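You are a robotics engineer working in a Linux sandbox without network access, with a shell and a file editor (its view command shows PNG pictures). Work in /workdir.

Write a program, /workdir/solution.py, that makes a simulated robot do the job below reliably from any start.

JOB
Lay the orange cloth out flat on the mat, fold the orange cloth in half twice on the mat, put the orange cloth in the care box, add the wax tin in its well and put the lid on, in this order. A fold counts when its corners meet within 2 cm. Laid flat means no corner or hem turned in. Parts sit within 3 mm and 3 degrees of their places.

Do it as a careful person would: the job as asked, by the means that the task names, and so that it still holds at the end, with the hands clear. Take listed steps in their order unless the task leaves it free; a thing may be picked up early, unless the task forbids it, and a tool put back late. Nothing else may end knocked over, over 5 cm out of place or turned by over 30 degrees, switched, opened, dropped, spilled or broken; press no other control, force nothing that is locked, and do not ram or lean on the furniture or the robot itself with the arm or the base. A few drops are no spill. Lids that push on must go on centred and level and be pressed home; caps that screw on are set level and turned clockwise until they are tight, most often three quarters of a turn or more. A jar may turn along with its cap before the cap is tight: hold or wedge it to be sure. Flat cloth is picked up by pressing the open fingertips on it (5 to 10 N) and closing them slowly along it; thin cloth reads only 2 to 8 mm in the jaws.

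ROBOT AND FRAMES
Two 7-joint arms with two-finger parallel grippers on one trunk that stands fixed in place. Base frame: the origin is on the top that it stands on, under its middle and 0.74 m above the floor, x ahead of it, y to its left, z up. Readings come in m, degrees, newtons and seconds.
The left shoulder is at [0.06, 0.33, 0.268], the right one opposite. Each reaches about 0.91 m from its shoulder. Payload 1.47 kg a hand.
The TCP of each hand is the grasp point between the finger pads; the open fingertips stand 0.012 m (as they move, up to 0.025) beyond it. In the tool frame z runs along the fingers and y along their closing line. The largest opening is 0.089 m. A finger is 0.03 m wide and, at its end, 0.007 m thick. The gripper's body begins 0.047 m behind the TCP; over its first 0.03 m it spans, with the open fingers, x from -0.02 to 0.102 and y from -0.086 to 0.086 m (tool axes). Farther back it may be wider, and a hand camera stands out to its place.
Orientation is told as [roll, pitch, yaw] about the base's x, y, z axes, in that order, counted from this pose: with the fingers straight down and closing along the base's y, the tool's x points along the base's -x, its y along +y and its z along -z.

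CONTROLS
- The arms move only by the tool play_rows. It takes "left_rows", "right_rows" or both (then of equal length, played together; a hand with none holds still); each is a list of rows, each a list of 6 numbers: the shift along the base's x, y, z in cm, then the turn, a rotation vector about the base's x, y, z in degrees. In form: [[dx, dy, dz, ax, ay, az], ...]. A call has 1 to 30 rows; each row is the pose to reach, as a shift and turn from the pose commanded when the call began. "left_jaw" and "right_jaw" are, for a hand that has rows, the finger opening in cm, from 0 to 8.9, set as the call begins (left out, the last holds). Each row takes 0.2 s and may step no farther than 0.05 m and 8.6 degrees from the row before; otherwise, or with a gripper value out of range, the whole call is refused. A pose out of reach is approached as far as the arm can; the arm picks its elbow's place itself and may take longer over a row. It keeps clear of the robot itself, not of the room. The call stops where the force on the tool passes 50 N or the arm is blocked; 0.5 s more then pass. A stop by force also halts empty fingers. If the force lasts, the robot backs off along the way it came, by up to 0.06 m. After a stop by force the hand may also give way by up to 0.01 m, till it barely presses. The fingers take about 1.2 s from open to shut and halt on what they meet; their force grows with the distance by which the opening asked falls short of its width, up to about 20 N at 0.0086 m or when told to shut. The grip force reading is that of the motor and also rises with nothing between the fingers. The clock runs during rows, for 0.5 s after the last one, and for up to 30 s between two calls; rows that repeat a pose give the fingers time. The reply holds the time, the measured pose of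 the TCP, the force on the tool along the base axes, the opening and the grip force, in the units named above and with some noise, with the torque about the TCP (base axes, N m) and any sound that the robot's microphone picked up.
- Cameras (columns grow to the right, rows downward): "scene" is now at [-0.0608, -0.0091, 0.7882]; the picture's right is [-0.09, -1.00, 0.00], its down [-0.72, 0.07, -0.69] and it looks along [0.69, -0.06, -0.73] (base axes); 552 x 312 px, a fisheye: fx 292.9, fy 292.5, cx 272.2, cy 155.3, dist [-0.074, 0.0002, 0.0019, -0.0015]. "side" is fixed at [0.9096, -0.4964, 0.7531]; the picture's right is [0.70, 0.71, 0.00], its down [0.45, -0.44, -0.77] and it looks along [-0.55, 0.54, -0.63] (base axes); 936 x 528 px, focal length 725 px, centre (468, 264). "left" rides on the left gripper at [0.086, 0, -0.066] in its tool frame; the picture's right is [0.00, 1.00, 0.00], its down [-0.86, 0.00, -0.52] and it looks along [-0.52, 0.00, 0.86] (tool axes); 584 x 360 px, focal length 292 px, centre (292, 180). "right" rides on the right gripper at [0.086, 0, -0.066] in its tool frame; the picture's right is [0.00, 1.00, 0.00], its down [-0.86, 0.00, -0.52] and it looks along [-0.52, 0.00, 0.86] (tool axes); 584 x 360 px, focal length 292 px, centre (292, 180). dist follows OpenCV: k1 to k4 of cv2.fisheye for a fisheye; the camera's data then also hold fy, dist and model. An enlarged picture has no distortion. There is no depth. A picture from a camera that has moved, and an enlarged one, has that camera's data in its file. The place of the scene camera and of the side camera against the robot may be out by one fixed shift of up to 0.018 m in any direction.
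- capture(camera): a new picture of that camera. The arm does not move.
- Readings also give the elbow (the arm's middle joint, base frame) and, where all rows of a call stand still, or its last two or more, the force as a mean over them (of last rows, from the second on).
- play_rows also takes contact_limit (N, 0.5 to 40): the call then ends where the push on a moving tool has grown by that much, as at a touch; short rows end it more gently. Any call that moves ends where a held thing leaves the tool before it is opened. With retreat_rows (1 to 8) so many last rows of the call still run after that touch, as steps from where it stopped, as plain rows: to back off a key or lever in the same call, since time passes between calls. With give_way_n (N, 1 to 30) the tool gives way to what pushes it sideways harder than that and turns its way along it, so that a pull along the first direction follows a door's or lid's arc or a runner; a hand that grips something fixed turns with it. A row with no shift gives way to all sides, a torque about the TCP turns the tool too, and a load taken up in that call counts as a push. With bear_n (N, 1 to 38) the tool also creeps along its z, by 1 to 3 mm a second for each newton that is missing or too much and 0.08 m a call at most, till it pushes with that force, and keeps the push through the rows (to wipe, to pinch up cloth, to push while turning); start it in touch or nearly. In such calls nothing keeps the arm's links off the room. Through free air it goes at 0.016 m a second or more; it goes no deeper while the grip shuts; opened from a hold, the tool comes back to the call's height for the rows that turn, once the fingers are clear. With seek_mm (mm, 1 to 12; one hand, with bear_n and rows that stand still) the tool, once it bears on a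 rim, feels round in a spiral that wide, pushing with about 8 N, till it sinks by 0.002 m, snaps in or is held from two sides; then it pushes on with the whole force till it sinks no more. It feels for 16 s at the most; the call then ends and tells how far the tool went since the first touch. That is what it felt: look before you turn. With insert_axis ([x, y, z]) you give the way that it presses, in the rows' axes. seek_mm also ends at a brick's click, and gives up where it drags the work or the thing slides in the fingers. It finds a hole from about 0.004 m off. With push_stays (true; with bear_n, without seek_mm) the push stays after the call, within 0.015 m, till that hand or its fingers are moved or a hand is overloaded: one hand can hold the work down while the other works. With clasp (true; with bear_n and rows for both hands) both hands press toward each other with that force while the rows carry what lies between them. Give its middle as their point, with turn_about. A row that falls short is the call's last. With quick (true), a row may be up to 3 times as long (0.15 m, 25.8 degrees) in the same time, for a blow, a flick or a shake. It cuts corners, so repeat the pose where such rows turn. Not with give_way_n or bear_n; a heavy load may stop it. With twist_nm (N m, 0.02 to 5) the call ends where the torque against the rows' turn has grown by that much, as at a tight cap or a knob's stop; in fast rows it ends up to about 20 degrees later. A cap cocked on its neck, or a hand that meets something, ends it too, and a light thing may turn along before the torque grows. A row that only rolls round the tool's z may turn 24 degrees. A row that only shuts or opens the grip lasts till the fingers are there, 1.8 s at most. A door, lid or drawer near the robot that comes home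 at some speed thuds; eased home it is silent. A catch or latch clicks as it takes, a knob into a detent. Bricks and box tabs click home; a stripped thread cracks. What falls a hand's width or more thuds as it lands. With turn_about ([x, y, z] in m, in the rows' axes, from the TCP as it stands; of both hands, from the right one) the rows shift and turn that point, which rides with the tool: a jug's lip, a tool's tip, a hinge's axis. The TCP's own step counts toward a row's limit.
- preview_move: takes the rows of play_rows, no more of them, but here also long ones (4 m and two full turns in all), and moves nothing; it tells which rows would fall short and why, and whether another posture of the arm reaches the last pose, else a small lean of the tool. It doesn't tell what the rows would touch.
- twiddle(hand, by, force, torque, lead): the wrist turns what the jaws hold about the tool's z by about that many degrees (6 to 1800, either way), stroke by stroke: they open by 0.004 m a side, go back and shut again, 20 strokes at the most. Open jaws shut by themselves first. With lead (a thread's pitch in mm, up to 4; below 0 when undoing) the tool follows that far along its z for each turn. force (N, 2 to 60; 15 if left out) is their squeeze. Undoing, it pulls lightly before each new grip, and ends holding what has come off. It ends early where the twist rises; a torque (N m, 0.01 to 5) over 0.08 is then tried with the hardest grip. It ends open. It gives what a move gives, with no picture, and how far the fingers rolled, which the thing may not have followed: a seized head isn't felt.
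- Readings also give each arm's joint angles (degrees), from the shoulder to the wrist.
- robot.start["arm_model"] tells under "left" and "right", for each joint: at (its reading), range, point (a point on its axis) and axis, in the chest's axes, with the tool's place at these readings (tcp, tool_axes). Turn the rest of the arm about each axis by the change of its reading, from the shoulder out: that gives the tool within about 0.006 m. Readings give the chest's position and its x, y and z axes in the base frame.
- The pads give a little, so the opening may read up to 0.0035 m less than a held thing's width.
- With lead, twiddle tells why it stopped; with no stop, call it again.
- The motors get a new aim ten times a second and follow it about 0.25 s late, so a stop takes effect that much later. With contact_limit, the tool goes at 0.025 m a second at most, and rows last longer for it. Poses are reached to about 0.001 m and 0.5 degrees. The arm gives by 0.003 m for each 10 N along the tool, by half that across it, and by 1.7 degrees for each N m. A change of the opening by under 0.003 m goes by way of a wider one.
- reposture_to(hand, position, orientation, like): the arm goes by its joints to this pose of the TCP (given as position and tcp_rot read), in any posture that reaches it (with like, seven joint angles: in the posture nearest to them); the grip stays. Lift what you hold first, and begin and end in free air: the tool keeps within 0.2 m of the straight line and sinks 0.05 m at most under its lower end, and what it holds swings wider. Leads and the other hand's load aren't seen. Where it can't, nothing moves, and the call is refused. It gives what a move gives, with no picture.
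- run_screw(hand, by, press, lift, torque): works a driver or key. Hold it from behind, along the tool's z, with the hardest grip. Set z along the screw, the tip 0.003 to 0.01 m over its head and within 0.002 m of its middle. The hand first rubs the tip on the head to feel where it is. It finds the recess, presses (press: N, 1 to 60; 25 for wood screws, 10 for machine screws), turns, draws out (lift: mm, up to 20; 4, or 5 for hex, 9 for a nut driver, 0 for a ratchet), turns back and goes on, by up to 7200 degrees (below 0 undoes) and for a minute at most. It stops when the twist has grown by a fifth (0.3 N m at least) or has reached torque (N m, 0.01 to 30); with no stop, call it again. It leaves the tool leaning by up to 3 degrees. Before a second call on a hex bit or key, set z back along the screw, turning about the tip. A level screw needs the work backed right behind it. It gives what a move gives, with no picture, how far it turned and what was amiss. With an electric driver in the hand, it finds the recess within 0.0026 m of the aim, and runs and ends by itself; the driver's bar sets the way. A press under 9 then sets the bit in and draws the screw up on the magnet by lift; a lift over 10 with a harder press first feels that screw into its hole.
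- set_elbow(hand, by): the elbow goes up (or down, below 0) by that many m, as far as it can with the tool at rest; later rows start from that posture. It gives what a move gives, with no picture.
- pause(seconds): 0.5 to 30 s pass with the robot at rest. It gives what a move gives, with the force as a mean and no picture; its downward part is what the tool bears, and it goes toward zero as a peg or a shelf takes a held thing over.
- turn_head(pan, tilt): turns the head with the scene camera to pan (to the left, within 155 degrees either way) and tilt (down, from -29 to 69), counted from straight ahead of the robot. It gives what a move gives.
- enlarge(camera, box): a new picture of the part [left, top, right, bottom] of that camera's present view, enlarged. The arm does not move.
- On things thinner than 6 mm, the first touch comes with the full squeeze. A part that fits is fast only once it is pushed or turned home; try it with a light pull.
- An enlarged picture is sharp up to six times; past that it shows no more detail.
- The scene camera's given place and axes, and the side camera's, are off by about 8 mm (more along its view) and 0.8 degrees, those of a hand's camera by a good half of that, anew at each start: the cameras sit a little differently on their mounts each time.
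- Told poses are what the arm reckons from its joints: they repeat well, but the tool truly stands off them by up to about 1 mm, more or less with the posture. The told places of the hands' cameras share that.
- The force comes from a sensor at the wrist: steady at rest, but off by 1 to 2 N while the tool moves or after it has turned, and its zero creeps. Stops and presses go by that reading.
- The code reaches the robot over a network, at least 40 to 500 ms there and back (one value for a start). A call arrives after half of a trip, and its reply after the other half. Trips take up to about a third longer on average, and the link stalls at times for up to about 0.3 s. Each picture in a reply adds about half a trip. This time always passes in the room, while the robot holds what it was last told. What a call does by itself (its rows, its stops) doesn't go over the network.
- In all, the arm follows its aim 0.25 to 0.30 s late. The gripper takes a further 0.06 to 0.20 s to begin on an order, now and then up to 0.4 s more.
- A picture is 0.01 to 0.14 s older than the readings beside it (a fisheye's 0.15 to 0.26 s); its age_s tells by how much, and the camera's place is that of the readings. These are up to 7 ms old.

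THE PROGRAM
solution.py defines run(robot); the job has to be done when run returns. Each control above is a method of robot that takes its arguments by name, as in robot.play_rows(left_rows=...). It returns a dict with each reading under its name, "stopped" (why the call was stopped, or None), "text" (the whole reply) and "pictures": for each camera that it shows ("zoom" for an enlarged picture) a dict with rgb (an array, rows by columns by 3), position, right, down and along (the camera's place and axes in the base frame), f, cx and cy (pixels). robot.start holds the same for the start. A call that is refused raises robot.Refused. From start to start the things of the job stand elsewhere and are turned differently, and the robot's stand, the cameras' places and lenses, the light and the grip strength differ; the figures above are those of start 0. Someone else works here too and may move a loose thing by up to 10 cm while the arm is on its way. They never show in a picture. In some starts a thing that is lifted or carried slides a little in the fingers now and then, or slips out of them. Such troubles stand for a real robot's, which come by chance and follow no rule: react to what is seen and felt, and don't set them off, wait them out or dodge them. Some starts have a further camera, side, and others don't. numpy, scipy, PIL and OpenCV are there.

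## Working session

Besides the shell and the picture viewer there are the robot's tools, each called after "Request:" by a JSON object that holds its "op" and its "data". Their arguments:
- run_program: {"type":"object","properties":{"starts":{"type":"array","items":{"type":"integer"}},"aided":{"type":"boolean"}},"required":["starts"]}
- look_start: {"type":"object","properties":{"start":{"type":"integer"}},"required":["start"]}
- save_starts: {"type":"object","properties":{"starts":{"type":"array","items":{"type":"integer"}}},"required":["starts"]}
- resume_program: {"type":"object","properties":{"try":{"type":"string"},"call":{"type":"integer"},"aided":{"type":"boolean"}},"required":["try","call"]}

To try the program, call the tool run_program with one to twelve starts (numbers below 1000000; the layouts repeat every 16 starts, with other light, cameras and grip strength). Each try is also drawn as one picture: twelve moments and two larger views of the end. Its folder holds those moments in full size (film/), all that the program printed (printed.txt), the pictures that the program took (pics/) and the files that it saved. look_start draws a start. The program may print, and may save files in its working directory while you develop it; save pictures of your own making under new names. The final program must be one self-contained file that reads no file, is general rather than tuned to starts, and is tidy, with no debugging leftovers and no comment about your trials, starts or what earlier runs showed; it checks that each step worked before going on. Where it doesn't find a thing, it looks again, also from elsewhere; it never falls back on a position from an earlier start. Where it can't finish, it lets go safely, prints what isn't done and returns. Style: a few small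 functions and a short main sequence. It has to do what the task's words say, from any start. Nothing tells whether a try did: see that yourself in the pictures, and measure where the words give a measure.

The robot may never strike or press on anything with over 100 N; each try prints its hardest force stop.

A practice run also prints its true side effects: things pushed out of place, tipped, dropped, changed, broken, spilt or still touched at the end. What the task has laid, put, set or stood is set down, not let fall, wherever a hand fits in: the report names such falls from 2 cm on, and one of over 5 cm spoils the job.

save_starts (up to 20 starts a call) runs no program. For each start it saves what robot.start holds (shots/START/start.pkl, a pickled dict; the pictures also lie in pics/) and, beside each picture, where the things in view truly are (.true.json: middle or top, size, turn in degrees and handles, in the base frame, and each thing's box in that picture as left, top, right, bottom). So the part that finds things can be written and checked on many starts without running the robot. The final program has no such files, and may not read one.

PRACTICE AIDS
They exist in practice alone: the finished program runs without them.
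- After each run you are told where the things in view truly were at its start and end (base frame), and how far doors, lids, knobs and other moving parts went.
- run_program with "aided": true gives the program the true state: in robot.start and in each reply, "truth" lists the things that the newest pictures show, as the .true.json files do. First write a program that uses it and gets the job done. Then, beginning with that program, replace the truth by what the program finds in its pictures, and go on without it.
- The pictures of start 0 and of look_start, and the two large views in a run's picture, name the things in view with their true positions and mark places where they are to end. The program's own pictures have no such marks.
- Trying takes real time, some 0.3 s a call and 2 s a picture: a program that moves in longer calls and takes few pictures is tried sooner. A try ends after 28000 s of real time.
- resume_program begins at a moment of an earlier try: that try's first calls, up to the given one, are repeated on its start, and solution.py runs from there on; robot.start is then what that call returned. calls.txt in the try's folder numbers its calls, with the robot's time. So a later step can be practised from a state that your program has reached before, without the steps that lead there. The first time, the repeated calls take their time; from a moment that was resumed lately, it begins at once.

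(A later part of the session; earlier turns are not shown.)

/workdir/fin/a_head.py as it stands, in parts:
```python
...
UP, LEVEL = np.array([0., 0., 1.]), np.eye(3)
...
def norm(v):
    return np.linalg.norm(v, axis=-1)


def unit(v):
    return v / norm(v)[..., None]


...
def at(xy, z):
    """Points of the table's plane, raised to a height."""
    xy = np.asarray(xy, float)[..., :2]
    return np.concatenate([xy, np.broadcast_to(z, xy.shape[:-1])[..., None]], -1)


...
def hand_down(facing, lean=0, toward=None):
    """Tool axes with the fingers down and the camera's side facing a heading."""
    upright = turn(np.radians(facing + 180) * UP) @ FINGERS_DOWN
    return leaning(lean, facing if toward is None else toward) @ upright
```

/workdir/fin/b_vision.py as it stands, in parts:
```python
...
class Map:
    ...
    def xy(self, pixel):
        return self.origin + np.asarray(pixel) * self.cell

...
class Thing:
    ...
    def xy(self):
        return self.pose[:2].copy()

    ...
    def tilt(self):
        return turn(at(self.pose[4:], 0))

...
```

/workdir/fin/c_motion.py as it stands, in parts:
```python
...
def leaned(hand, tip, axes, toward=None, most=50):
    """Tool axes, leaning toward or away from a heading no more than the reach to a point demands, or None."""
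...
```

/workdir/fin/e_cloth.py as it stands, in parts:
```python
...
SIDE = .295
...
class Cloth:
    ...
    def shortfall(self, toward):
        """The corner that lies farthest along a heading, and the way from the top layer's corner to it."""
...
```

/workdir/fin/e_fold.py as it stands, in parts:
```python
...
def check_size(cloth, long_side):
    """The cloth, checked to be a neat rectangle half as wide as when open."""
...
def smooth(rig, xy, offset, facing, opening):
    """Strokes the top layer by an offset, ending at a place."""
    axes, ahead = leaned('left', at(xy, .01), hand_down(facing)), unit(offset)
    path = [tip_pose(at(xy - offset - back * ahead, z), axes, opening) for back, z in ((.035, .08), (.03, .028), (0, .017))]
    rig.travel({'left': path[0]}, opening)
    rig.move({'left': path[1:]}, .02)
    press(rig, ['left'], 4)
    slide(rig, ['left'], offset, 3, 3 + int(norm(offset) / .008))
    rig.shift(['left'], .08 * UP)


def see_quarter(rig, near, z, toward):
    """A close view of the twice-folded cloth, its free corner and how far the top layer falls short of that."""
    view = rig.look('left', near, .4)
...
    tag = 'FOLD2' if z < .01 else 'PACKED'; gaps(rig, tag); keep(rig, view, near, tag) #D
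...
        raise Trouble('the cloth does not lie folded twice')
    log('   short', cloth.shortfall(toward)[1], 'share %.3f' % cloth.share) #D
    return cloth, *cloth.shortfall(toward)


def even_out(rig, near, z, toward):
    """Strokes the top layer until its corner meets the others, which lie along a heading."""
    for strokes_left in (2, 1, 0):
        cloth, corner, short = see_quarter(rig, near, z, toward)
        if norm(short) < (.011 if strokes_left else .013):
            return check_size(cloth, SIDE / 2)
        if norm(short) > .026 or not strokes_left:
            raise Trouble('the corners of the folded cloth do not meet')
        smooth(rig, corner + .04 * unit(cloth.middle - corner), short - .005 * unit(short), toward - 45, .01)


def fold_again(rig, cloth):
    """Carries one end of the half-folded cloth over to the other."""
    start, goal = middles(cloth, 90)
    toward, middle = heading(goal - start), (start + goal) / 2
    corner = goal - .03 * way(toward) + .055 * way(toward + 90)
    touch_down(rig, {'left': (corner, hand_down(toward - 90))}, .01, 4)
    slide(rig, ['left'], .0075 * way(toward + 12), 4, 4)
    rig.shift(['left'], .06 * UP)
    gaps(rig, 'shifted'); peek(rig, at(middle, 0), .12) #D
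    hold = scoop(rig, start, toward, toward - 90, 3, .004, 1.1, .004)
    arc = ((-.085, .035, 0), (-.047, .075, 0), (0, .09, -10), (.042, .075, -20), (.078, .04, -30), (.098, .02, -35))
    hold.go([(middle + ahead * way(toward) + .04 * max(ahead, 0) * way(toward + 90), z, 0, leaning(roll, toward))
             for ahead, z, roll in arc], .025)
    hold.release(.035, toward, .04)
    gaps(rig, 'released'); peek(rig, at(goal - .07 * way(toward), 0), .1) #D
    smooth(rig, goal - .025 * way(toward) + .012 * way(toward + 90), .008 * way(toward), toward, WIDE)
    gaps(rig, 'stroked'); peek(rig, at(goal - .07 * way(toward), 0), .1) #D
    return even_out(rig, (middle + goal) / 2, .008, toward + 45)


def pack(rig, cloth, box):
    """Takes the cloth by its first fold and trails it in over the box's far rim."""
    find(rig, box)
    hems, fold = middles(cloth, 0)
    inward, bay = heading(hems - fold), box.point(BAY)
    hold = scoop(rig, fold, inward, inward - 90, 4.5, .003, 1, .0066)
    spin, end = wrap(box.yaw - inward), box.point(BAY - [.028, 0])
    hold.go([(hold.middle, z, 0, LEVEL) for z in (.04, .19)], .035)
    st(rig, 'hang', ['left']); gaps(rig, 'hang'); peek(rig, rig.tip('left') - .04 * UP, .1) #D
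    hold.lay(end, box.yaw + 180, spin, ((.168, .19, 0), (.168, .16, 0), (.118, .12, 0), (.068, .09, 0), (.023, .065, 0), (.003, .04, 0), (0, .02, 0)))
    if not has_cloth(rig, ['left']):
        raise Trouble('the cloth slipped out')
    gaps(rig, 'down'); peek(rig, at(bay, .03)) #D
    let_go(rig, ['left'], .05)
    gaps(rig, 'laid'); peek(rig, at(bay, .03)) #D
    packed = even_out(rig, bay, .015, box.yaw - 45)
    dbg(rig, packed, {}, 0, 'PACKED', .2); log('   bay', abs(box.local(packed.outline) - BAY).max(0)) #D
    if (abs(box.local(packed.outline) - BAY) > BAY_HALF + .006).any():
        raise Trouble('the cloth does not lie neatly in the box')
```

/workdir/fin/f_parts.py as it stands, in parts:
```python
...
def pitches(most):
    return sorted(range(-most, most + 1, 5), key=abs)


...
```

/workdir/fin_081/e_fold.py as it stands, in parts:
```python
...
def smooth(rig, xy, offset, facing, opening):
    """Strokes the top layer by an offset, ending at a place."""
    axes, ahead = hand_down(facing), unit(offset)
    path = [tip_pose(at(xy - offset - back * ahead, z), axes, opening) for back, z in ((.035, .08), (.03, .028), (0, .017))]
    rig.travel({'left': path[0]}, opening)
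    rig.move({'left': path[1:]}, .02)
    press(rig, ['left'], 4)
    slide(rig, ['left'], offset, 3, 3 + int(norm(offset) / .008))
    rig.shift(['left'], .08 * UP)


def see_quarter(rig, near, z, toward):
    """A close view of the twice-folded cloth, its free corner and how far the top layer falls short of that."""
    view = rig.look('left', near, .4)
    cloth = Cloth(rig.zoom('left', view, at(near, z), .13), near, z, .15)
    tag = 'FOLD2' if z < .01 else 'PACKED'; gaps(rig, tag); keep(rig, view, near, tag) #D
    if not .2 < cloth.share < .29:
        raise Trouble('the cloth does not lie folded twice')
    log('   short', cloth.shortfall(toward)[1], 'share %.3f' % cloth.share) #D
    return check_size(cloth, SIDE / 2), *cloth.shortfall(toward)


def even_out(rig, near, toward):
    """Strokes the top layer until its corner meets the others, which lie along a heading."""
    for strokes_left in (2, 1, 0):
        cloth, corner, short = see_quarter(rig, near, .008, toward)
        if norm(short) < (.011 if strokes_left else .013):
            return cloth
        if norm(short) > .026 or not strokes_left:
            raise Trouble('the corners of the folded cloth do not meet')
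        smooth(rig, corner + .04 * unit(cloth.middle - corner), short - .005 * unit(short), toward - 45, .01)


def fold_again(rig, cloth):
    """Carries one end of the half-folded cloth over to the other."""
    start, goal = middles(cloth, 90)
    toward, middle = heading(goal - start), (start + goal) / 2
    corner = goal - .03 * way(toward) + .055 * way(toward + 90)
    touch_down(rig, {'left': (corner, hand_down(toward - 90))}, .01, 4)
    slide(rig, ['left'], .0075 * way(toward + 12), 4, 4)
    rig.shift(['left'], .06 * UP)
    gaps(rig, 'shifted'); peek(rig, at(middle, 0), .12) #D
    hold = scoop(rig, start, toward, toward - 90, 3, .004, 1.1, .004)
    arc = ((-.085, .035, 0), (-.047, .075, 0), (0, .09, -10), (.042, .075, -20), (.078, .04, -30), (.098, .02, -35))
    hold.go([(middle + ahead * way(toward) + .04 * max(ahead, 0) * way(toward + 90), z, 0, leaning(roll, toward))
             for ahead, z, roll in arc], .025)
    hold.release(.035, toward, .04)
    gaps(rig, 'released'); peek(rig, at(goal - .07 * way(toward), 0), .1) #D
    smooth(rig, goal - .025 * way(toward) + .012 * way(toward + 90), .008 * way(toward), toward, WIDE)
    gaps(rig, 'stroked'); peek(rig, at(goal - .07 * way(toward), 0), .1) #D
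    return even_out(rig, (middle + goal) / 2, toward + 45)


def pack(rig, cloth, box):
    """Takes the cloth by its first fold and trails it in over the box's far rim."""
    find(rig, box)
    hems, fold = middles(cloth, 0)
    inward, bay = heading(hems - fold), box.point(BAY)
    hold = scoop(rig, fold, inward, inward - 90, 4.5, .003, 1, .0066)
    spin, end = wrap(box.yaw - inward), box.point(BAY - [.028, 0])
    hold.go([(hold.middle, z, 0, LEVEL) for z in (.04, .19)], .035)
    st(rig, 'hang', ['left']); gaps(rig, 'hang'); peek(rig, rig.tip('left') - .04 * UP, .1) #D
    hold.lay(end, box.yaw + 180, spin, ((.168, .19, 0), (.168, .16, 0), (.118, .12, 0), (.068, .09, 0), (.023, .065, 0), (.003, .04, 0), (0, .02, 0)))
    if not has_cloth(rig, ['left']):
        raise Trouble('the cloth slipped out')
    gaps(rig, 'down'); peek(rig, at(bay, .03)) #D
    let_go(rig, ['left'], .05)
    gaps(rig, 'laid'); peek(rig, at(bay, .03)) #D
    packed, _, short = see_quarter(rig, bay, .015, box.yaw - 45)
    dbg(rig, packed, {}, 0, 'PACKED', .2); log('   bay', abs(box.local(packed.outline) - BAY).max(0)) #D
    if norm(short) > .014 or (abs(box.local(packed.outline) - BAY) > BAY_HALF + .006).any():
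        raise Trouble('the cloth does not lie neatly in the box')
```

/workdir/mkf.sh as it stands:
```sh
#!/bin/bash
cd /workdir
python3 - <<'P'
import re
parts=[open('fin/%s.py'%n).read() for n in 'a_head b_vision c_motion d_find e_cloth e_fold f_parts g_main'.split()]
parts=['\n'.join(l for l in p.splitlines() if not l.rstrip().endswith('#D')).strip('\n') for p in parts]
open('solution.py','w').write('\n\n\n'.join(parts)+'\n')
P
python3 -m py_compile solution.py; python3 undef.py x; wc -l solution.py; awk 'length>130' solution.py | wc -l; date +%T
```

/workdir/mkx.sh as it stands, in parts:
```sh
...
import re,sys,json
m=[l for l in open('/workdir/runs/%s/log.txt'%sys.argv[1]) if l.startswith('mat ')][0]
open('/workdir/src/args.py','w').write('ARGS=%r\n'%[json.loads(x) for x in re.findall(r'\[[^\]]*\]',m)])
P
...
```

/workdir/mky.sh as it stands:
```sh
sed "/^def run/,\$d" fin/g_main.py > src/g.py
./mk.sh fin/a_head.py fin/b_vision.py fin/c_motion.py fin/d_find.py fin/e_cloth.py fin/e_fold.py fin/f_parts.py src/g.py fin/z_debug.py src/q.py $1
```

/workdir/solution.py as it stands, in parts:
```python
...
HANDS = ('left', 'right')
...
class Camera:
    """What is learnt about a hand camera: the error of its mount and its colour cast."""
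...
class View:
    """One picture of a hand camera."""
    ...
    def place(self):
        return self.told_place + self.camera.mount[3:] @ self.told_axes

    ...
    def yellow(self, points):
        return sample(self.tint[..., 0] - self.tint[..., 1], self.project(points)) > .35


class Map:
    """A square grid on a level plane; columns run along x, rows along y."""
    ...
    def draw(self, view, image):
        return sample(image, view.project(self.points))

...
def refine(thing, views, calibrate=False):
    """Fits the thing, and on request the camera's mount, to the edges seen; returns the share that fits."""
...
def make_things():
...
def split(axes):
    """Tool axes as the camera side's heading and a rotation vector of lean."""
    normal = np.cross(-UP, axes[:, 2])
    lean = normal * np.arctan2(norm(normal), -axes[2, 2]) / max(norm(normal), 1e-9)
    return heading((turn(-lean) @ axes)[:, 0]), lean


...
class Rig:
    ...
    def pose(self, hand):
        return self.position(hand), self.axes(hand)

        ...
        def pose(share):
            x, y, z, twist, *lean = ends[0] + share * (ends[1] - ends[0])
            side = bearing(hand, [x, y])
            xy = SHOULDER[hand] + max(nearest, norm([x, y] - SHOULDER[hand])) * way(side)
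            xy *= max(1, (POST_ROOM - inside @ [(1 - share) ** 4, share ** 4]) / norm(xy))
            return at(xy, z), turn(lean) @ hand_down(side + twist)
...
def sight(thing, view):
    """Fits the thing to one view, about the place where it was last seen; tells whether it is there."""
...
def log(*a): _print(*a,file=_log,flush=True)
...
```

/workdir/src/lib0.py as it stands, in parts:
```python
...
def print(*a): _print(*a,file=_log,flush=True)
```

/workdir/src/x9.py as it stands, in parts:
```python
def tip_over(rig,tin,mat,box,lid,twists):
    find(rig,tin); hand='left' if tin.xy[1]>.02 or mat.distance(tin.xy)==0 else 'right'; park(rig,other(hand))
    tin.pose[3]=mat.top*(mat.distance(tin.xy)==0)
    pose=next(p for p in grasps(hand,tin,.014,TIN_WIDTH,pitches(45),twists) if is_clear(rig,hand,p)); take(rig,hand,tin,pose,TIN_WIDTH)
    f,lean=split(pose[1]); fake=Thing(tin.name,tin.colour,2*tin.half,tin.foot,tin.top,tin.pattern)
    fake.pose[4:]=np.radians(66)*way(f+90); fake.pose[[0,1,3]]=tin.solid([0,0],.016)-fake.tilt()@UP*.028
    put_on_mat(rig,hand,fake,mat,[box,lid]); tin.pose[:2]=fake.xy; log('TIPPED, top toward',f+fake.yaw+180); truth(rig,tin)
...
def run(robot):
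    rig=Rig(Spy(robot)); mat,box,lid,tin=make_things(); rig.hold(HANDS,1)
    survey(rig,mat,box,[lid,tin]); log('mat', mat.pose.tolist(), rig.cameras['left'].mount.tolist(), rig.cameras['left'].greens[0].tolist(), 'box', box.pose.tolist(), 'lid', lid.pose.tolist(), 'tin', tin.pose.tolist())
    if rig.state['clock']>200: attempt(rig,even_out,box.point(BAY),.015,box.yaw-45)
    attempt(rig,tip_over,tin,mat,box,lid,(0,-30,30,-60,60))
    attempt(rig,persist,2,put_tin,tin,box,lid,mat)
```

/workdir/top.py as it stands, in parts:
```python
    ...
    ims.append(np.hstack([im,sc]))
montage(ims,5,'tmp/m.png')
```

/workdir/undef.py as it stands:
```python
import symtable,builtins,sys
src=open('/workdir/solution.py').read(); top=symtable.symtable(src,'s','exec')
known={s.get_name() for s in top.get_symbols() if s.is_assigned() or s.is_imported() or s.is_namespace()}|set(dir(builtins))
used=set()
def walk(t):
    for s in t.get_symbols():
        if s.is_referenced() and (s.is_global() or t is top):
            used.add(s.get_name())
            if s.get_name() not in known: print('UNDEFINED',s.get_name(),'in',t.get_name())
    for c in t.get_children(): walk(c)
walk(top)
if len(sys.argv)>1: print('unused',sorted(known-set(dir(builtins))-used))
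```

```bash
cd /workdir && python3 - <<'E'
def sub(p,*pairs):
    s=open(p).read()
    for a,b in pairs:
        assert a in s,(p,a)
        s=s.replace(a,b)
    open(p,'w').write(s)
sub('fin/e_fold.py',
 ("    axes, ahead = leaned('left', at(xy, .01), hand_down(facing)), unit(offset)\n","    axes, ahead = hand_down(facing), unit(offset)\n"),
 ("    return cloth, *cloth.shortfall(toward)\n","    return check_size(cloth, SIDE / 2), *cloth.shortfall(toward)\n"),
 ("def even_out(rig, near, z, toward):","def even_out(rig, near, toward):"),
 ("see_quarter(rig, near, z, toward)\n        if","see_quarter(rig, near, .008, toward)\n        if"),
 ("""(.011 if strokes_left else .013):
            return check_size(cloth, SIDE / 2)
""","""(.011 if strokes_left else .013):
            return cloth
"""),
 ("even_out(rig, (middle + goal) / 2, .008, toward + 45)","even_out(rig, (middle + goal) / 2, toward + 45)"),
 ("    packed = even_out(rig, bay, .015, box.yaw - 45)\n","    packed, _, short = see_quarter(rig, bay, .015, box.yaw - 45)\n"),
 ("    if (abs(box.local","    if norm(short) > .015 or (abs(box.local"))
sub('src/x9.py',("pitches(45),twists)","[-25,-20,-15,-10,-5,0,-30,-35,-40],twists)"),("np.radians(66)","np.radians(82)"),("(0,-30,30,-60,60))","np.roll((0,-30,30,-60,60,90,-90),int(tin.xy[0]*1000)))"),("fake.tilt()@UP*.028","fake.tilt()@UP*.026"))
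E
./mky.sh src/x9.py; diff <(grep -v '#D' fin_081/e_fold.py) <(grep -v '#D' fin/e_fold.py)
```

```text
03:09:53
78,79c78,79
<     cloth = Cloth(rig.zoom('left', view, at(near, z), .13), near, z, .15)
<     if not .2 < cloth.share < .29:
---
>     cloth = Cloth(rig.zoom(view, at(near, z), .13), near, z, .15)
>     if not .2 < cloth.share < .3 or cloth.creases() > .3:
125c125
<     if norm(short) > .014 or (abs(box.local(packed.outline) - BAY) > BAY_HALF + .006).any():
---
>     if norm(short) > .015 or (abs(box.local(packed.outline) - BAY) > BAY_HALF + .006).any():
```

Request:
{"op": "run_program", "data": {"starts": [64,68,70,73,75,66], "aided": true}}

```text
start 64: the program ran to its end; ended at 305 s after 161 calls; force stops 0; side effects: none; picture: runs/083_start64/film.png
truly, at the start (base frame, m): orange cloth middle [0.223, -0.203, 0.02], its own corners [[0.155, -0.285, 0.001], [0.232, -0.215, 0.001], [0.22, -0.117, 0.001], [0.168, -0.154, 0.034]], 22% lying open; mat top [0.403, 0.064, 0.003], turned 45.0 degrees; care box top [0.681, 0.245, 0.005], turned 45.0 degrees; wax tin middle [0.056, -0.077, 0.016], turned 25.0 degrees; box lid middle [0.394, 0.484, 0.02], turned -58.0 degrees; oil flask middle [0.57, 0.312, 0.018], turned 45.0 degrees; care box middle [0.66, 0.266, 0.028], turned 45.0 degrees
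truly, at the end (base frame, m): orange cloth middle [0.223, -0.203, 0.02], its own corners [[0.155, -0.285, 0.001], [0.232, -0.215, 0.001], [0.22, -0.117, 0.001], [0.168, -0.154, 0.034]], 22% lying open; mat top [0.403, 0.064, 0.003], turned 45.0 degrees; care box top [0.681, 0.245, 0.005], turned 45.0 degrees; wax tin middle [0.297, -0.026, 0.025], turned -42.0 degrees; box lid middle [0.394, 0.484, 0.02], turned -58.0 degrees; oil flask middle [0.57, 0.312, 0.018], turned 45.0 degrees
Beginning the step again, because the wax tin was not found.

start 68: the program ran to its end; ended at 140 s after 75 calls; force stops 0; side effects: none; picture: runs/083_start68/film.png
truly, at the start (base frame, m): orange cloth middle [0.379, -0.179, 0.02], its own corners [[0.411, -0.291, 0.001], [0.414, -0.195, 0.004], [0.278, -0.149, 0.001], [0.458, -0.134, 0.001]], 28% lying open; mat top [0.29, 0.18, 0.003], turned 90.0 degrees; care box top [0.359, 0.505, 0.005], turned 90.0 degrees; wax tin middle [0.108, -0.1, 0.016], turned 55.0 degrees; box lid middle [-0.012, 0.545, 0.02], turned 16.0 degrees; care box middle [0.329, 0.505, 0.028], turned 90.0 degrees; oil flask middle [0.233, 0.474, 0.018], turned 90.0 degrees
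truly, at the end (base frame, m): orange cloth middle [0.379, -0.179, 0.02], its own corners [[0.411, -0.291, 0.001], [0.414, -0.195, 0.004], [0.278, -0.149, 0.001], [0.458, -0.134, 0.001]], 28% lying open; mat top [0.29, 0.18, 0.003], turned 90.0 degrees; care box top [0.359, 0.505, 0.005], turned 90.0 degrees; wax tin middle [0.263, 0.123, 0.025], turned 12.0 degrees; box lid middle [-0.012, 0.545, 0.02], turned 16.0 degrees; care box middle [0.329, 0.505, 0.028], turned 90.0 degrees; oil flask middle [0.233, 0.474, 0.018], turned 90.0 degrees
Beginning the step again, because the wax tin was not caught.

start 70: the program ran to its end; ended at 136 s after 82 calls; force stops 0; side effects: none; picture: runs/083_start70/film.png
truly, at the start (base frame, m): orange cloth middle [0.228, -0.233, 0.019], its own corners [[0.193, -0.342, 0.003], [0.236, -0.241, 0.001], [0.18, -0.147, 0.001], [0.177, -0.265, 0.046]], 23% lying open; mat top [0.403, 0.064, 0.003], turned 45.0 degrees; care box top [0.681, 0.245, 0.005], turned 45.0 degrees; wax tin middle [0.246, 0.36, 0.016], turned -136.0 degrees; box lid middle [0.442, 0.51, 0.02], turned -124.0 degrees; oil flask middle [0.57, 0.312, 0.018], turned 45.0 degrees
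truly, at the end (base frame, m): orange cloth middle [0.228, -0.233, 0.019], its own corners [[0.193, -0.342, 0.003], [0.236, -0.241, 0.001], [0.18, -0.147, 0.001], [0.177, -0.265, 0.046]], 23% lying open; mat top [0.403, 0.064, 0.003], turned 45.0 degrees; care box top [0.684, 0.25, 0.005], turned 44.0 degrees; wax tin middle [0.648, 0.388, 0.021], turned 179.0 degrees; box lid middle [0.442, 0.51, 0.02], turned -124.0 degrees; oil flask middle [0.575, 0.319, 0.018], turned 44.0 degrees; care box middle [0.664, 0.272, 0.028], turned 44.0 degrees

start 73: the program ran to its end; ended at 166 s after 106 calls; force stops 0; side effects: none; picture: runs/083_start73/film.png
truly, at the start (base frame, m): orange cloth middle [0.372, -0.189, 0.017], its own corners [[0.357, -0.3, 0.001], [0.364, -0.204, 0.001], [0.281, -0.125, 0.001], [0.492, -0.16, 0.001]], 33% lying open; mat top [0.29, 0.18, 0.003], turned 90.0 degrees; care box top [0.359, 0.505, 0.005], turned 90.0 degrees; wax tin middle [0.153, -0.107, 0.016], turned -87.0 degrees; box lid middle [0.009, 0.589, 0.02], turned 49.0 degrees; care box middle [0.329, 0.505, 0.028], turned 90.0 degrees; oil flask middle [0.233, 0.474, 0.018], turned 90.0 degrees
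truly, at the end (base frame, m): orange cloth middle [0.372, -0.189, 0.017], its own corners [[0.357, -0.3, 0.001], [0.364, -0.204, 0.001], [0.281, -0.125, 0.001], [0.492, -0.16, 0.001]], 33% lying open; mat top [0.29, 0.18, 0.003], turned 90.0 degrees; care box top [0.359, 0.5, 0.005], turned 91.0 degrees; wax tin middle [0.231, 0.564, 0.021], turned -44.0 degrees; box lid middle [0.009, 0.589, 0.02], turned 49.0 degrees; care box middle [0.33, 0.5, 0.028], turned 91.0 degrees; oil flask middle [0.236, 0.464, 0.018], turned 90.0 degrees

start 75: the program ran to its end; ended at 133 s after 69 calls; force stops 0; side effects: none; picture: runs/083_start75/film.png
truly, at the start (base frame, m): orange cloth middle [0.333, -0.186, 0.026], its own corners [[0.374, -0.289, 0.002], [0.373, -0.183, 0.004], [0.231, -0.134, 0.001], [0.391, -0.199, 0.042]], 17% lying open; mat top [0.29, 0.18, 0.003], turned 90.0 degrees; care box top [0.359, 0.505, 0.005], turned 90.0 degrees; wax tin middle [0.112, -0.176, 0.016], turned -125.0 degrees; box lid middle [0.016, 0.607, 0.02], turned -122.0 degrees; care box middle [0.329, 0.505, 0.028], turned 90.0 degrees; oil flask middle [0.233, 0.474, 0.018], turned 90.0 degrees
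truly, at the end (base frame, m): orange cloth middle [0.333, -0.186, 0.025], its own corners [[0.374, -0.289, 0.002], [0.373, -0.183, 0.004], [0.231, -0.134, 0.001], [0.389, -0.194, 0.045]], 18% lying open; mat top [0.29, 0.18, 0.003], turned 90.0 degrees; care box top [0.359, 0.505, 0.005], turned 90.0 degrees; wax tin middle [0.265, 0.122, 0.026], turned -166.0 degrees; box lid middle [0.016, 0.607, 0.02], turned -122.0 degrees; care box middle [0.329, 0.505, 0.028], turned 90.0 degrees; oil flask middle [0.233, 0.474, 0.018], turned 90.0 degrees
Beginning the step again, because the wax tin has been moved.

start 66: the program ran to its end; ended at 152 s after 101 calls; force stops 0; side effects: none; picture: runs/083_start66/film.png
truly, at the start (base frame, m): orange cloth middle [0.18, -0.14, 0.021], its own corners [[0.123, -0.242, 0.001], [0.181, -0.156, 0.001], [0.136, -0.042, 0.001], [0.274, -0.172, 0.001]], 27% lying open; mat top [0.403, 0.064, 0.003], turned 45.0 degrees; care box top [0.681, 0.245, 0.005], turned 45.0 degrees; wax tin middle [0.237, 0.33, 0.016], turned 64.0 degrees; box lid middle [0.488, 0.581, 0.02], turned 144.0 degrees; oil flask middle [0.57, 0.312, 0.018], turned 45.0 degrees; care box middle [0.66, 0.266, 0.028], turned 45.0 degrees
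truly, at the end (base frame, m): orange cloth middle [0.18, -0.14, 0.021], its own corners [[0.123, -0.242, 0.001], [0.181, -0.156, 0.001], [0.136, -0.042, 0.001], [0.274, -0.172, 0.001]], 27% lying open; mat top [0.403, 0.064, 0.003], turned 45.0 degrees; care box top [0.678, 0.242, 0.005], turned 46.0 degrees; wax tin middle [0.633, 0.377, 0.021], turned 24.0 degrees; box lid middle [0.488, 0.581, 0.02], turned 144.0 degrees; care box middle [0.657, 0.262, 0.028], turned 46.0 degrees; oil flask middle [0.563, 0.304, 0.018], turned 46.0 degrees
Beginning the step again, because the wax tin was not caught.
```

```bash
cd /workdir; for d in runs/083_*; do echo == $d; cut -c1-190 $d/log.txt | grep -v -E "sight|face|print|^mat|care box|last look|rub |File|~~|^$" | sed "s/'size': \[0.046, 0.046, 0.032\], //"; done
```

```text
== runs/083_start64
   found wax tin [ -0.003    0.0013 -13.7823   0.       0.       0.    ]
   shows 0.0 0.00804388
   took [ 0.0526 -0.0697  0.0281] F[-0.1, 0.2, 3.1] o=0.0446 t 84.7 # 56
      true {'centre': [0.053, -0.076, 0.016], 'yaw': 22.0, 'tilt': 1, 'foot_top_z': [0.0, 0.033]} 
   carried [ 0.3021 -0.0135  0.0368] F[0.3, 0.1, -0.6] o=0.0446 t 94.4 # 60
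      true {'centre': [0.288, -0.031, 0.028], 'yaw': -41.0, 'tilt': 81, 'foot_top_z': [-0.002, 0.057]} 
TIPPED, top toward 228.77812376729878
      true {'centre': [0.297, -0.026, 0.025], 'yaw': -42.0, 'tilt': 88, 'foot_top_z': [-0.004, 0.053]} 
DONE tip_over 102.0
   REPOSTURE right [-52.5, -12.4, 21.4, 117.3, -175.2, -74.4, 167.1]
TROUBLE put_tin 203.9 the wax tin was not found
TROUBLE put_tin 294.5 the wax tin was not found
FAILED persist Traceback (most recent call last):
    return step(rig, *things)
    view = find(rig, tin)
    raise Trouble(f'the {thing.name} was not found')
<run_path>.Trouble: the wax tin was not found
The above exception was the direct cause of the following exception:
Traceback (most recent call last):
<run_path>.Trouble: the wax tin was not found
== runs/083_start66
   found wax tin [  0.0011  -0.0001 -38.5791   0.       0.       0.    ]
   shows 1.0 0.0
   took [0.2405 0.3305 0.0138] F[0.3, -0.1, 0.6] o=0.0452 t 50.5 # 27
      true {'centre': [0.237, 0.33, 0.016], 'yaw': 64.0, 'tilt': 0, 'foot_top_z': [0.0, 0.032]} 
   carried [0.3647 0.0173 0.0417] F[0.0, -0.2, -0.3] o=0.0452 t 57.2 # 30
      true {'centre': [0.364, 0.021, 0.039], 'yaw': 36.0, 'tilt': 74, 'foot_top_z': [0.005, 0.072]} 
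   STOP #33 60.7 stopped in row 4 (left hand): the force on the tool changed by as much as was asked; the commanded pose now lies on the row's line
TIPPED, top toward 134.09299512775092
      true {'centre': [0.361, 0.024, 0.026], 'yaw': 43.0, 'tilt': 88, 'foot_top_z': [-0.005, 0.057]} 
DONE tip_over 63.7
   found wax tin [-0.0001 -0.0011 92.      0.      0.      0.    ]
   seam 0.005600000000000001 -0.011405468 -0.0036501884 -0.011405468 [  0.3609   0.0229 135.       0.003    0.       0.    ]
   took [0.3612 0.0235 0.0193] F[0.2, 0.3, 0.2] o=0.0452 t 82.4 # 49
      true {'centre': [0.361, 0.024, 0.026], 'yaw': 43.0, 'tilt': 88, 'foot_top_z': [-0.006, 0.057]} 
   carried [0.3606 0.0237 0.0392] F[-0.2, 0.4, -0.2] o=0.0452 t 88.9 # 52
      true {'centre': [0.364, 0.019, 0.042], 'yaw': 22.0, 'tilt': 30, 'foot_top_z': [0.013, 0.071]} 
   STOP #55 91.8 stopped in row 5 (left hand): the force on the tool changed by as much as was asked; the commanded pose now lies on the row's line
   found wax tin [  0.0009  -0.0006 -55.6059   0.003    0.       0.    ]
   tin plan left (np.float64(-45.781703611745414), array([ 0., -0.,  0.])) True
   shows 0.0 4.6781007e-23
   took [0.3707 0.0123 0.0659] F[-0.1, 0.4, -0.2] o=0.0760 t 101.3 # 64
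      true {'centre': [0.416, -0.014, 0.019], 'yaw': 17.0, 'tilt': 0, 'foot_top_z': [0.003, 0.035]} 
TROUBLE put_tin 101.3 the wax tin was not caught
   found wax tin [0.0007 0.0001 4.959  0.     0.     0.    ]
   tin plan left (np.float64(-43.95442131407802), array([ 0., -0.,  0.])) True
   shows 1.0 0.0
   took [ 0.4159 -0.0125  0.0251] F[0.1, 0.0, 0.2] o=0.0455 t 128.7 # 83
      true {'centre': [0.416, -0.014, 0.019], 'yaw': 17.0, 'tilt': 0, 'foot_top_z': [0.003, 0.035]} 
   carried [0.635  0.3756 0.099 ] F[-0.9, -0.7, -0.7] o=0.0455 t 135.2 # 86
      true {'centre': [0.637, 0.376, 0.093], 'yaw': 15.0, 'tilt': 20, 'foot_top_z': [0.067, 0.118]} 
   tin down 0.0011 [0.636  0.3761 0.0366] F[-0.6, 0.5, -0.9] o=0.0455 t 139.3 # 89
      true {'centre': [0.638, 0.376, 0.03], 'yaw': 14.0, 'tilt': 20, 'foot_top_z': [0.004, 0.056]} in box [-0.0051 -0.003 ] yaw -31.0
      true {'centre': [0.638, 0.381, 0.021], 'yaw': 23.0, 'tilt': 0, 'foot_top_z': [0.005, 0.037]} in box [-0.0015  0.0006] yaw -22.0
      true {'centre': [0.633, 0.377, 0.021], 'yaw': 24.0, 'tilt': 0, 'foot_top_z': [0.005, 0.037]} in box [-0.0012  0.0008] yaw -22.0
DONE persist 151.6
== runs/083_start68
   found wax tin [  -0.0009   -0.0056 -102.876     0.        0.        0.    ]
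   shows 0.8166666666666667 5.068088e-18
   took [ 0.1107 -0.1064  0.0144] F[0.0, -0.1, 0.6] o=0.0449 t 66.5 # 32
      true {'centre': [0.108, -0.1, 0.016], 'yaw': 55.0, 'tilt': 0, 'foot_top_z': [0.0, 0.032]} 
   carried [ 0.1059 -0.0889  0.0268] F[0.8, 0.9, 0.4] o=0.0449 t 71.9 # 35
      true {'centre': [0.105, -0.085, 0.033], 'yaw': 47.0, 'tilt': 42, 'foot_top_z': [0.0, 0.066]} 
TIPPED, top toward 280.5804257895698
      true {'centre': [0.261, 0.122, 0.026], 'yaw': 12.0, 'tilt': 88, 'foot_top_z': [-0.007, 0.058]} 
DONE tip_over 81.2
   found wax tin [  0.0006   0.0005 -78.2842   0.       0.       0.    ]
   tin plan left (np.float64(-45.824055767580724), array([ 0.1252,  0.1216, -0.    ])) True
   shows 0.9833333333333333 2.5098247e-32
   took [0.2619 0.1237 0.026 ] F[0.1, 0.2, 0.1] o=0.0520 t 107.9 # 55
      true {'centre': [0.264, 0.123, 0.025], 'yaw': 12.0, 'tilt': 88, 'foot_top_z': [-0.008, 0.058]} 
TROUBLE put_tin 107.9 the wax tin was not caught
   STOP #57 109.7 stopped in row 1 (left hand): the force on the tool changed by as much as was asked; the commanded pose now lies on the row's line
   found wax tin [ 0.0015  0.0015 -5.3533  0.      0.      0.    ]
   tin plan left (np.float64(-45.13000964493503), array([ 0.1237,  0.1231, -0.    ])) True
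TROUBLE put_tin 130.4 the wax tin has been moved
    take(rig, hand, tin, pose, TIN_WIDTH)
    raise Trouble(f'the {thing.name} has been moved')
<run_path>.Trouble: the wax tin has been moved
The above exception was the direct cause of the following exception:
Traceback (most recent call last):
<run_path>.Trouble: the wax tin has been moved
== runs/083_start70
   found wax tin [  0.0038  -0.0015 134.3257   0.       0.       0.    ]
   shows 0.7166666666666667 3.7628316e-15
   took [0.2511 0.3608 0.0138] F[0.0, 0.4, 0.5] o=0.0451 t 58.0 # 28
      true {'centre': [0.248, 0.359, 0.016], 'yaw': -136.0, 'tilt': 0, 'foot_top_z': [0.0, 0.032]} 
   carried [0.2658 0.3517 0.0317] F[0.5, 1.1, -0.3] o=0.0448 t 63.7 # 31
      true {'centre': [0.26, 0.348, 0.032], 'yaw': -136.0, 'tilt': 14, 'foot_top_z': [0.009, 0.055]} 
TIPPED, top toward 167.79824815528065
      true {'centre': [0.263, 0.348, 0.016], 'yaw': -131.0, 'tilt': 0, 'foot_top_z': [0.0, 0.032]} 
DONE tip_over 71.4
   found wax tin [  0.0031  -0.0025 106.6145   0.       0.       0.    ]
   tin plan left (np.float64(4.296800341290716), array([-0.0131,  0.174 ,  0.    ])) True
   shows 1.0 0.0
   took [0.2673 0.3464 0.0215] F[-0.4, 0.2, 0.5] o=0.0441 t 111.8 # 64
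      true {'centre': [0.263, 0.346, 0.016], 'yaw': -131.0, 'tilt': 0, 'foot_top_z': [0.0, 0.032]} 
   carried [0.6371 0.3746 0.0949] F[-1.0, 0.4, -0.7] o=0.0441 t 117.0 # 67
      true {'centre': [0.635, 0.377, 0.09], 'yaw': 178.0, 'tilt': 20, 'foot_top_z': [0.064, 0.116]} 
   STOP #70 121.0 stopped in row 5 (left hand): the force on the tool changed by as much as was asked; the commanded pose now lies on the row's line
   tin down 0.0040 [0.6382 0.3724 0.0378] F[-1.2, -1.2, 4.0] o=0.0000 t 121.0 # 70
      true {'centre': [0.648, 0.389, 0.021], 'yaw': 179.0, 'tilt': 0, 'foot_top_z': [0.005, 0.037]} in box [ 0.0025 -0.001 ] yaw 135.0
      true {'centre': [0.648, 0.389, 0.021], 'yaw': 179.0, 'tilt': 0, 'foot_top_z': [0.005, 0.037]} in box [ 0.0025 -0.001 ] yaw 135.0
      true {'centre': [0.648, 0.388, 0.021], 'yaw': 179.0, 'tilt': 0, 'foot_top_z': [0.005, 0.037]} in box [ 0.0018 -0.0017] yaw 135.0
DONE persist 135.5
== runs/083_start73
   found wax tin [ 0.0025  0.0037 86.9104  0.      0.      0.    ]
   shows 1.0 0.0
   took [ 0.157  -0.11    0.0145] F[0.0, -0.1, 0.1] o=0.0452 t 58.5 # 31
      true {'centre': [0.153, -0.108, 0.016], 'yaw': -87.0, 'tilt': 0, 'foot_top_z': [0.0, 0.032]} 
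   carried [ 0.1818 -0.119   0.0392] F[-0.1, 0.1, -0.3] o=0.0452 t 63.1 # 34
      true {'centre': [0.176, -0.116, 0.032], 'yaw': -94.0, 'tilt': 40, 'foot_top_z': [0.001, 0.063]} 
TIPPED, top toward 150.30697067751774
      true {'centre': [0.174, -0.115, 0.016], 'yaw': -96.0, 'tilt': 0, 'foot_top_z': [0.0, 0.032]} 
DONE tip_over 70.6
   found wax tin [ 0.0036  0.0041 87.1547  0.      0.      0.    ]
   tin plan right (np.float64(61.77429264774529), array([-0.0769,  0.0413,  0.    ])) False
   shows 1.0 0.0
   took [ 0.1759 -0.1138  0.0157] F[-0.4, 0.3, 0.3] o=0.0449 t 115.0 # 69
      true {'centre': [0.175, -0.115, 0.016], 'yaw': -96.0, 'tilt': 0, 'foot_top_z': [0.0, 0.032]} 
   carried [0.2674 0.1255 0.0334] F[-0.3, 0.3, -0.9] o=0.0449 t 119.3 # 72
      true {'centre': [0.267, 0.124, 0.034], 'yaw': -92.0, 'tilt': 0, 'foot_top_z': [0.018, 0.05]} 
   STOP #75 122.0 stopped in row 4 (right hand): the force on the tool changed by as much as was asked; the commanded pose now lies on the row's lin
   found wax tin [  0.0017  -0.0008 104.2379   0.003    0.       0.    ]
   tin plan left (np.float64(-44.87965463425184), array([ 0.1232,  0.1237, -0.    ])) True
   shows 1.0 0.0
   took [0.2674 0.1221 0.0251] F[-0.3, 0.0, 0.4] o=0.0446 t 142.2 # 88
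      true {'centre': [0.266, 0.124, 0.019], 'yaw': -93.0, 'tilt': 0, 'foot_top_z': [0.003, 0.035]} 
   carried [0.2349 0.5643 0.0961] F[-0.5, -0.7, -0.5] o=0.0446 t 148.9 # 91
      true {'centre': [0.232, 0.566, 0.09], 'yaw': -45.0, 'tilt': 21, 'foot_top_z': [0.064, 0.117]} 
   tin down -0.0001 [0.234  0.5655 0.0353] F[-0.3, -0.1, -0.8] o=0.0446 t 153.1 # 94
      true {'centre': [0.232, 0.567, 0.03], 'yaw': -45.0, 'tilt': 21, 'foot_top_z': [0.003, 0.056]} in box [-0.0053  0.0007] yaw -135.0
      true {'centre': [0.231, 0.57, 0.021], 'yaw': -45.0, 'tilt': 0, 'foot_top_z': [0.005, 0.037]} in box [-0.0023  0.0017] yaw -135.0
      true {'centre': [0.231, 0.564, 0.021], 'yaw': -44.0, 'tilt': 0, 'foot_top_z': [0.005, 0.037]} in box [-0.0016  0.0016] yaw -135.0
DONE persist 165.5
== runs/083_start75
   found wax tin [ 0.0012 -0.0045 89.7082  0.      0.      0.    ]
   shows 1.0 3.0940385e-26
   took [ 0.1149 -0.1808  0.0141] F[-0.5, -0.3, -0.1] o=0.0442 t 67.7 # 32
      true {'centre': [0.114, -0.176, 0.016], 'yaw': -124.0, 'tilt': 0, 'foot_top_z': [0.0, 0.032]} 
   carried [0.2623 0.1273 0.0402] F[-0.5, -0.6, -1.0] o=0.0442 t 74.5 # 35
      true {'centre': [0.264, 0.125, 0.044], 'yaw': -155.0, 'tilt': 77, 'foot_top_z': [0.009, 0.079]} 
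   STOP #38 78.5 stopped in row 5 (right hand): the force on the tool changed by as much as was asked; the commanded pose now lies on the row's lin
TIPPED, top toward 281.9750224864908
      true {'centre': [0.265, 0.122, 0.026], 'yaw': -166.0, 'tilt': 88, 'foot_top_z': [-0.007, 0.058]} 
DONE tip_over 82.1
   found wax tin [ -0.0003   0.0001 144.8549   0.       0.       0.    ]
   tin plan left (np.float64(-45.44619744653842), array([ 0.1244,  0.1224, -0.    ])) True
TROUBLE put_tin 102.2 the wax tin has been moved
   found wax tin [ -0.0003   0.     117.8793   0.003    0.       0.    ]
   tin plan left (np.float64(-45.45286856871946), array([ 0.1244,  0.1224, -0.    ])) True
TROUBLE put_tin 122.3 the wax tin has been moved
    take(rig, hand, tin, pose, TIN_WIDTH)
    raise Trouble(f'the {thing.name} has been moved')
<run_path>.Trouble: the wax tin has been moved
The above exception was the direct cause of the following exception:
Traceback (most recent call last):
<run_path>.Trouble: the wax tin has been moved
```

```bash
cd /workdir && cat > tside.py <<'E'
import glob,json,cv2,numpy as np,re,os
exec(open('tmp/fin_now.py').read())
def load(p,cam):
    j=json.load(open(p[:-4]+'.json')); j['rgb']=cv2.imread(p)[...,::-1].copy(); return View(j,cam)
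tiles=[]
for run,xy,t0 in (('083_start64',(.297,-.026),64),('083_start68',(.261,.122),38),('083_start75',(.265,.122),40),('083_start66',(.361,.024),35),('081_start75',(.261,.119),850)):
    cams={h:Camera(h) for h in HANDS}; m=[l for l in open('runs/%s/log.txt'%run) if l.startswith('mat ')] if os.path.exists('runs/%s/log.txt'%run) else []
    if m: cams['left'].mount=np.array(json.loads(re.findall(r'\[[^\]]*\]',m[0])[1]))
    k=0
    for p in sorted(glob.glob('runs/%s/pics/*_[lr]*t.png'%run),key=lambda p:int(p.split('/')[-1].split('_')[0])):
        n,h=p.split('/')[-1][:-4].split('_'); n=int(n)
        if n==0 or 30<n<t0 or k>=4: continue
        v=load(p,cams[h])
        if n<t0 or v.place()[2]>.35 or norm(v.place()[:2]-xy)>.16: continue
        g=Map(np.array(xy),.06,.0005,.028); mask=v.yellow(g.points).astype(np.uint8)
        cs=cv2.findContours(mask,cv2.RETR_EXTERNAL,cv2.CHAIN_APPROX_NONE)[0]
        if not cs: continue
        c=max(cs,key=cv2.contourArea); mm,s,a=cv2.minAreaRect(c); t=make_things()[3]; t.pose[:2]=xy
        sh=refine(t,[v]); t.pose[:2]=xy; ok=sight(t,v)
        print(run,n,h,(v.place()-at(xy,0)).round(2),np.sort(np.array(s)*.5).round(1),'rect %.2f fit %.2f'%(cv2.contourArea(c)/max(s[0]*s[1],1),sh),'sight',ok,t.fallen,t.pose[:3].round(3)); k+=1
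        im=g.draw(v,v.rgb)[...,::-1].copy(); cv2.drawContours(im,[c],-1,(0,0,255),1); cv2.putText(im,'%s %d'%(run[-2:],n),(3,18),0,.6,(0,255,255),2); tiles.append(im)
while len(tiles)%6: tiles.append(0*tiles[0])
cv2.imwrite('tmp/m.png',np.vstack([np.hstack(tiles[k:k+6]) for k in range(0,len(tiles),6)]))
E
./mkf.sh; cp solution.py tmp/fin_now.py; python3 tside.py
```

```text
unused ['run']
1463 solution.py
2
03:14:52
083_start64 90 left [0.07 0.05 0.31] [44.8 44.9] rect 0.87 fit 0.70 sight True False [ 2.9600e-01 -2.8000e-02  8.4438e+01]
083_start64 93 left [ 0.   -0.    0.31] [31.3 37.1] rect 0.90 fit 0.47 sight False False [ 0.297 -0.026 -1.258]
083_start64 109 right [ 0.05 -0.05  0.3 ] [37.1 46.3] rect 0.93 fit 0.43 sight True True [ 2.96e-01 -2.00e-02  4.50e+01]
083_start64 114 left [0.   0.01 0.31] [34.7 36.6] rect 0.85 fit 0.32 sight False False [ 0.297 -0.026 21.15 ]
083_start68 60 left [ 0.07 -0.06  0.31] [45.8 46.6] rect 0.87 fit 0.60 sight True False [  0.262   0.123 -27.444]
083_start68 63 left [ 0.08 -0.07  0.2 ] [48.3 55. ] rect 0.84 fit 0.47 sight True False [ 0.261  0.124 -0.206]
083_start68 66 left [ 0.08 -0.07  0.14] [54.8 64.5] rect 0.80 fit 0.17 sight False False [ 0.261  0.122 -1.132]
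083_start68 71 left [ 0.08 -0.07  0.1 ] [54.3 91.3] rect 0.69 fit 0.15 sight False False [ 0.261  0.122 25.415]
083_start75 65 left [ 0.06 -0.06  0.3 ] [44.3 45.6] rect 0.75 fit 0.70 sight True False [0.265 0.123 0.063]
083_start75 68 left [ 0.07 -0.08  0.2 ] [47.4 53.4] rect 0.85 fit 0.40 sight False False [0.265 0.122 0.306]
083_start75 80 left [ 0.06 -0.06  0.3 ] [44.4 45.8] rect 0.75 fit 0.65 sight True False [ 0.264  0.123 23.268]
083_start75 83 left [ 0.06 -0.08  0.2 ] [47.4 53.5] rect 0.85 fit 0.42 sight False False [0.265 0.122 0.22 ]
083_start66 39 left [-0.02  0.01  0.16] [52.7 53.7] rect 0.74 fit 0.13 sight False False [ 0.361  0.024 -0.053]
083_start66 45 left [-0.02  0.02  0.24] [37.8 43.8] rect 0.90 fit 0.45 sight True True [3.60e-01 2.20e-02 1.35e+02]
083_start66 52 left [-0.   0.   0.3] [37.8 44.2] rect 0.90 fit 0.47 sight True True [3.61000e-01 2.30000e-02 1.36332e+02]
083_start66 62 left [ 0.02 -0.02  0.13] [43.9 49.4] rect 0.85 fit 0.23 sight False False [0.361 0.024 3.795]
081_start75 855 left [ 0.07 -0.06  0.3 ] [36.6 46.1] rect 0.91 fit 0.52 sight True True [ 0.264  0.121 64.093]
081_start75 858 left [ 0.07 -0.07  0.2 ] [38.5 50.1] rect 0.91 fit 0.35 sight True True [ 0.265  0.123 64.026]
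081_start75 865 left [ 0.07 -0.06  0.3 ] [36.9 46.3] rect 0.91 fit 0.48 sight True True [ 0.264  0.121 64.654]
081_start75 920 left [ 0.06 -0.06  0.3 ] [36.9 46.1] rect 0.91 fit 0.47 sight True True [ 0.264  0.121 63.435]
```

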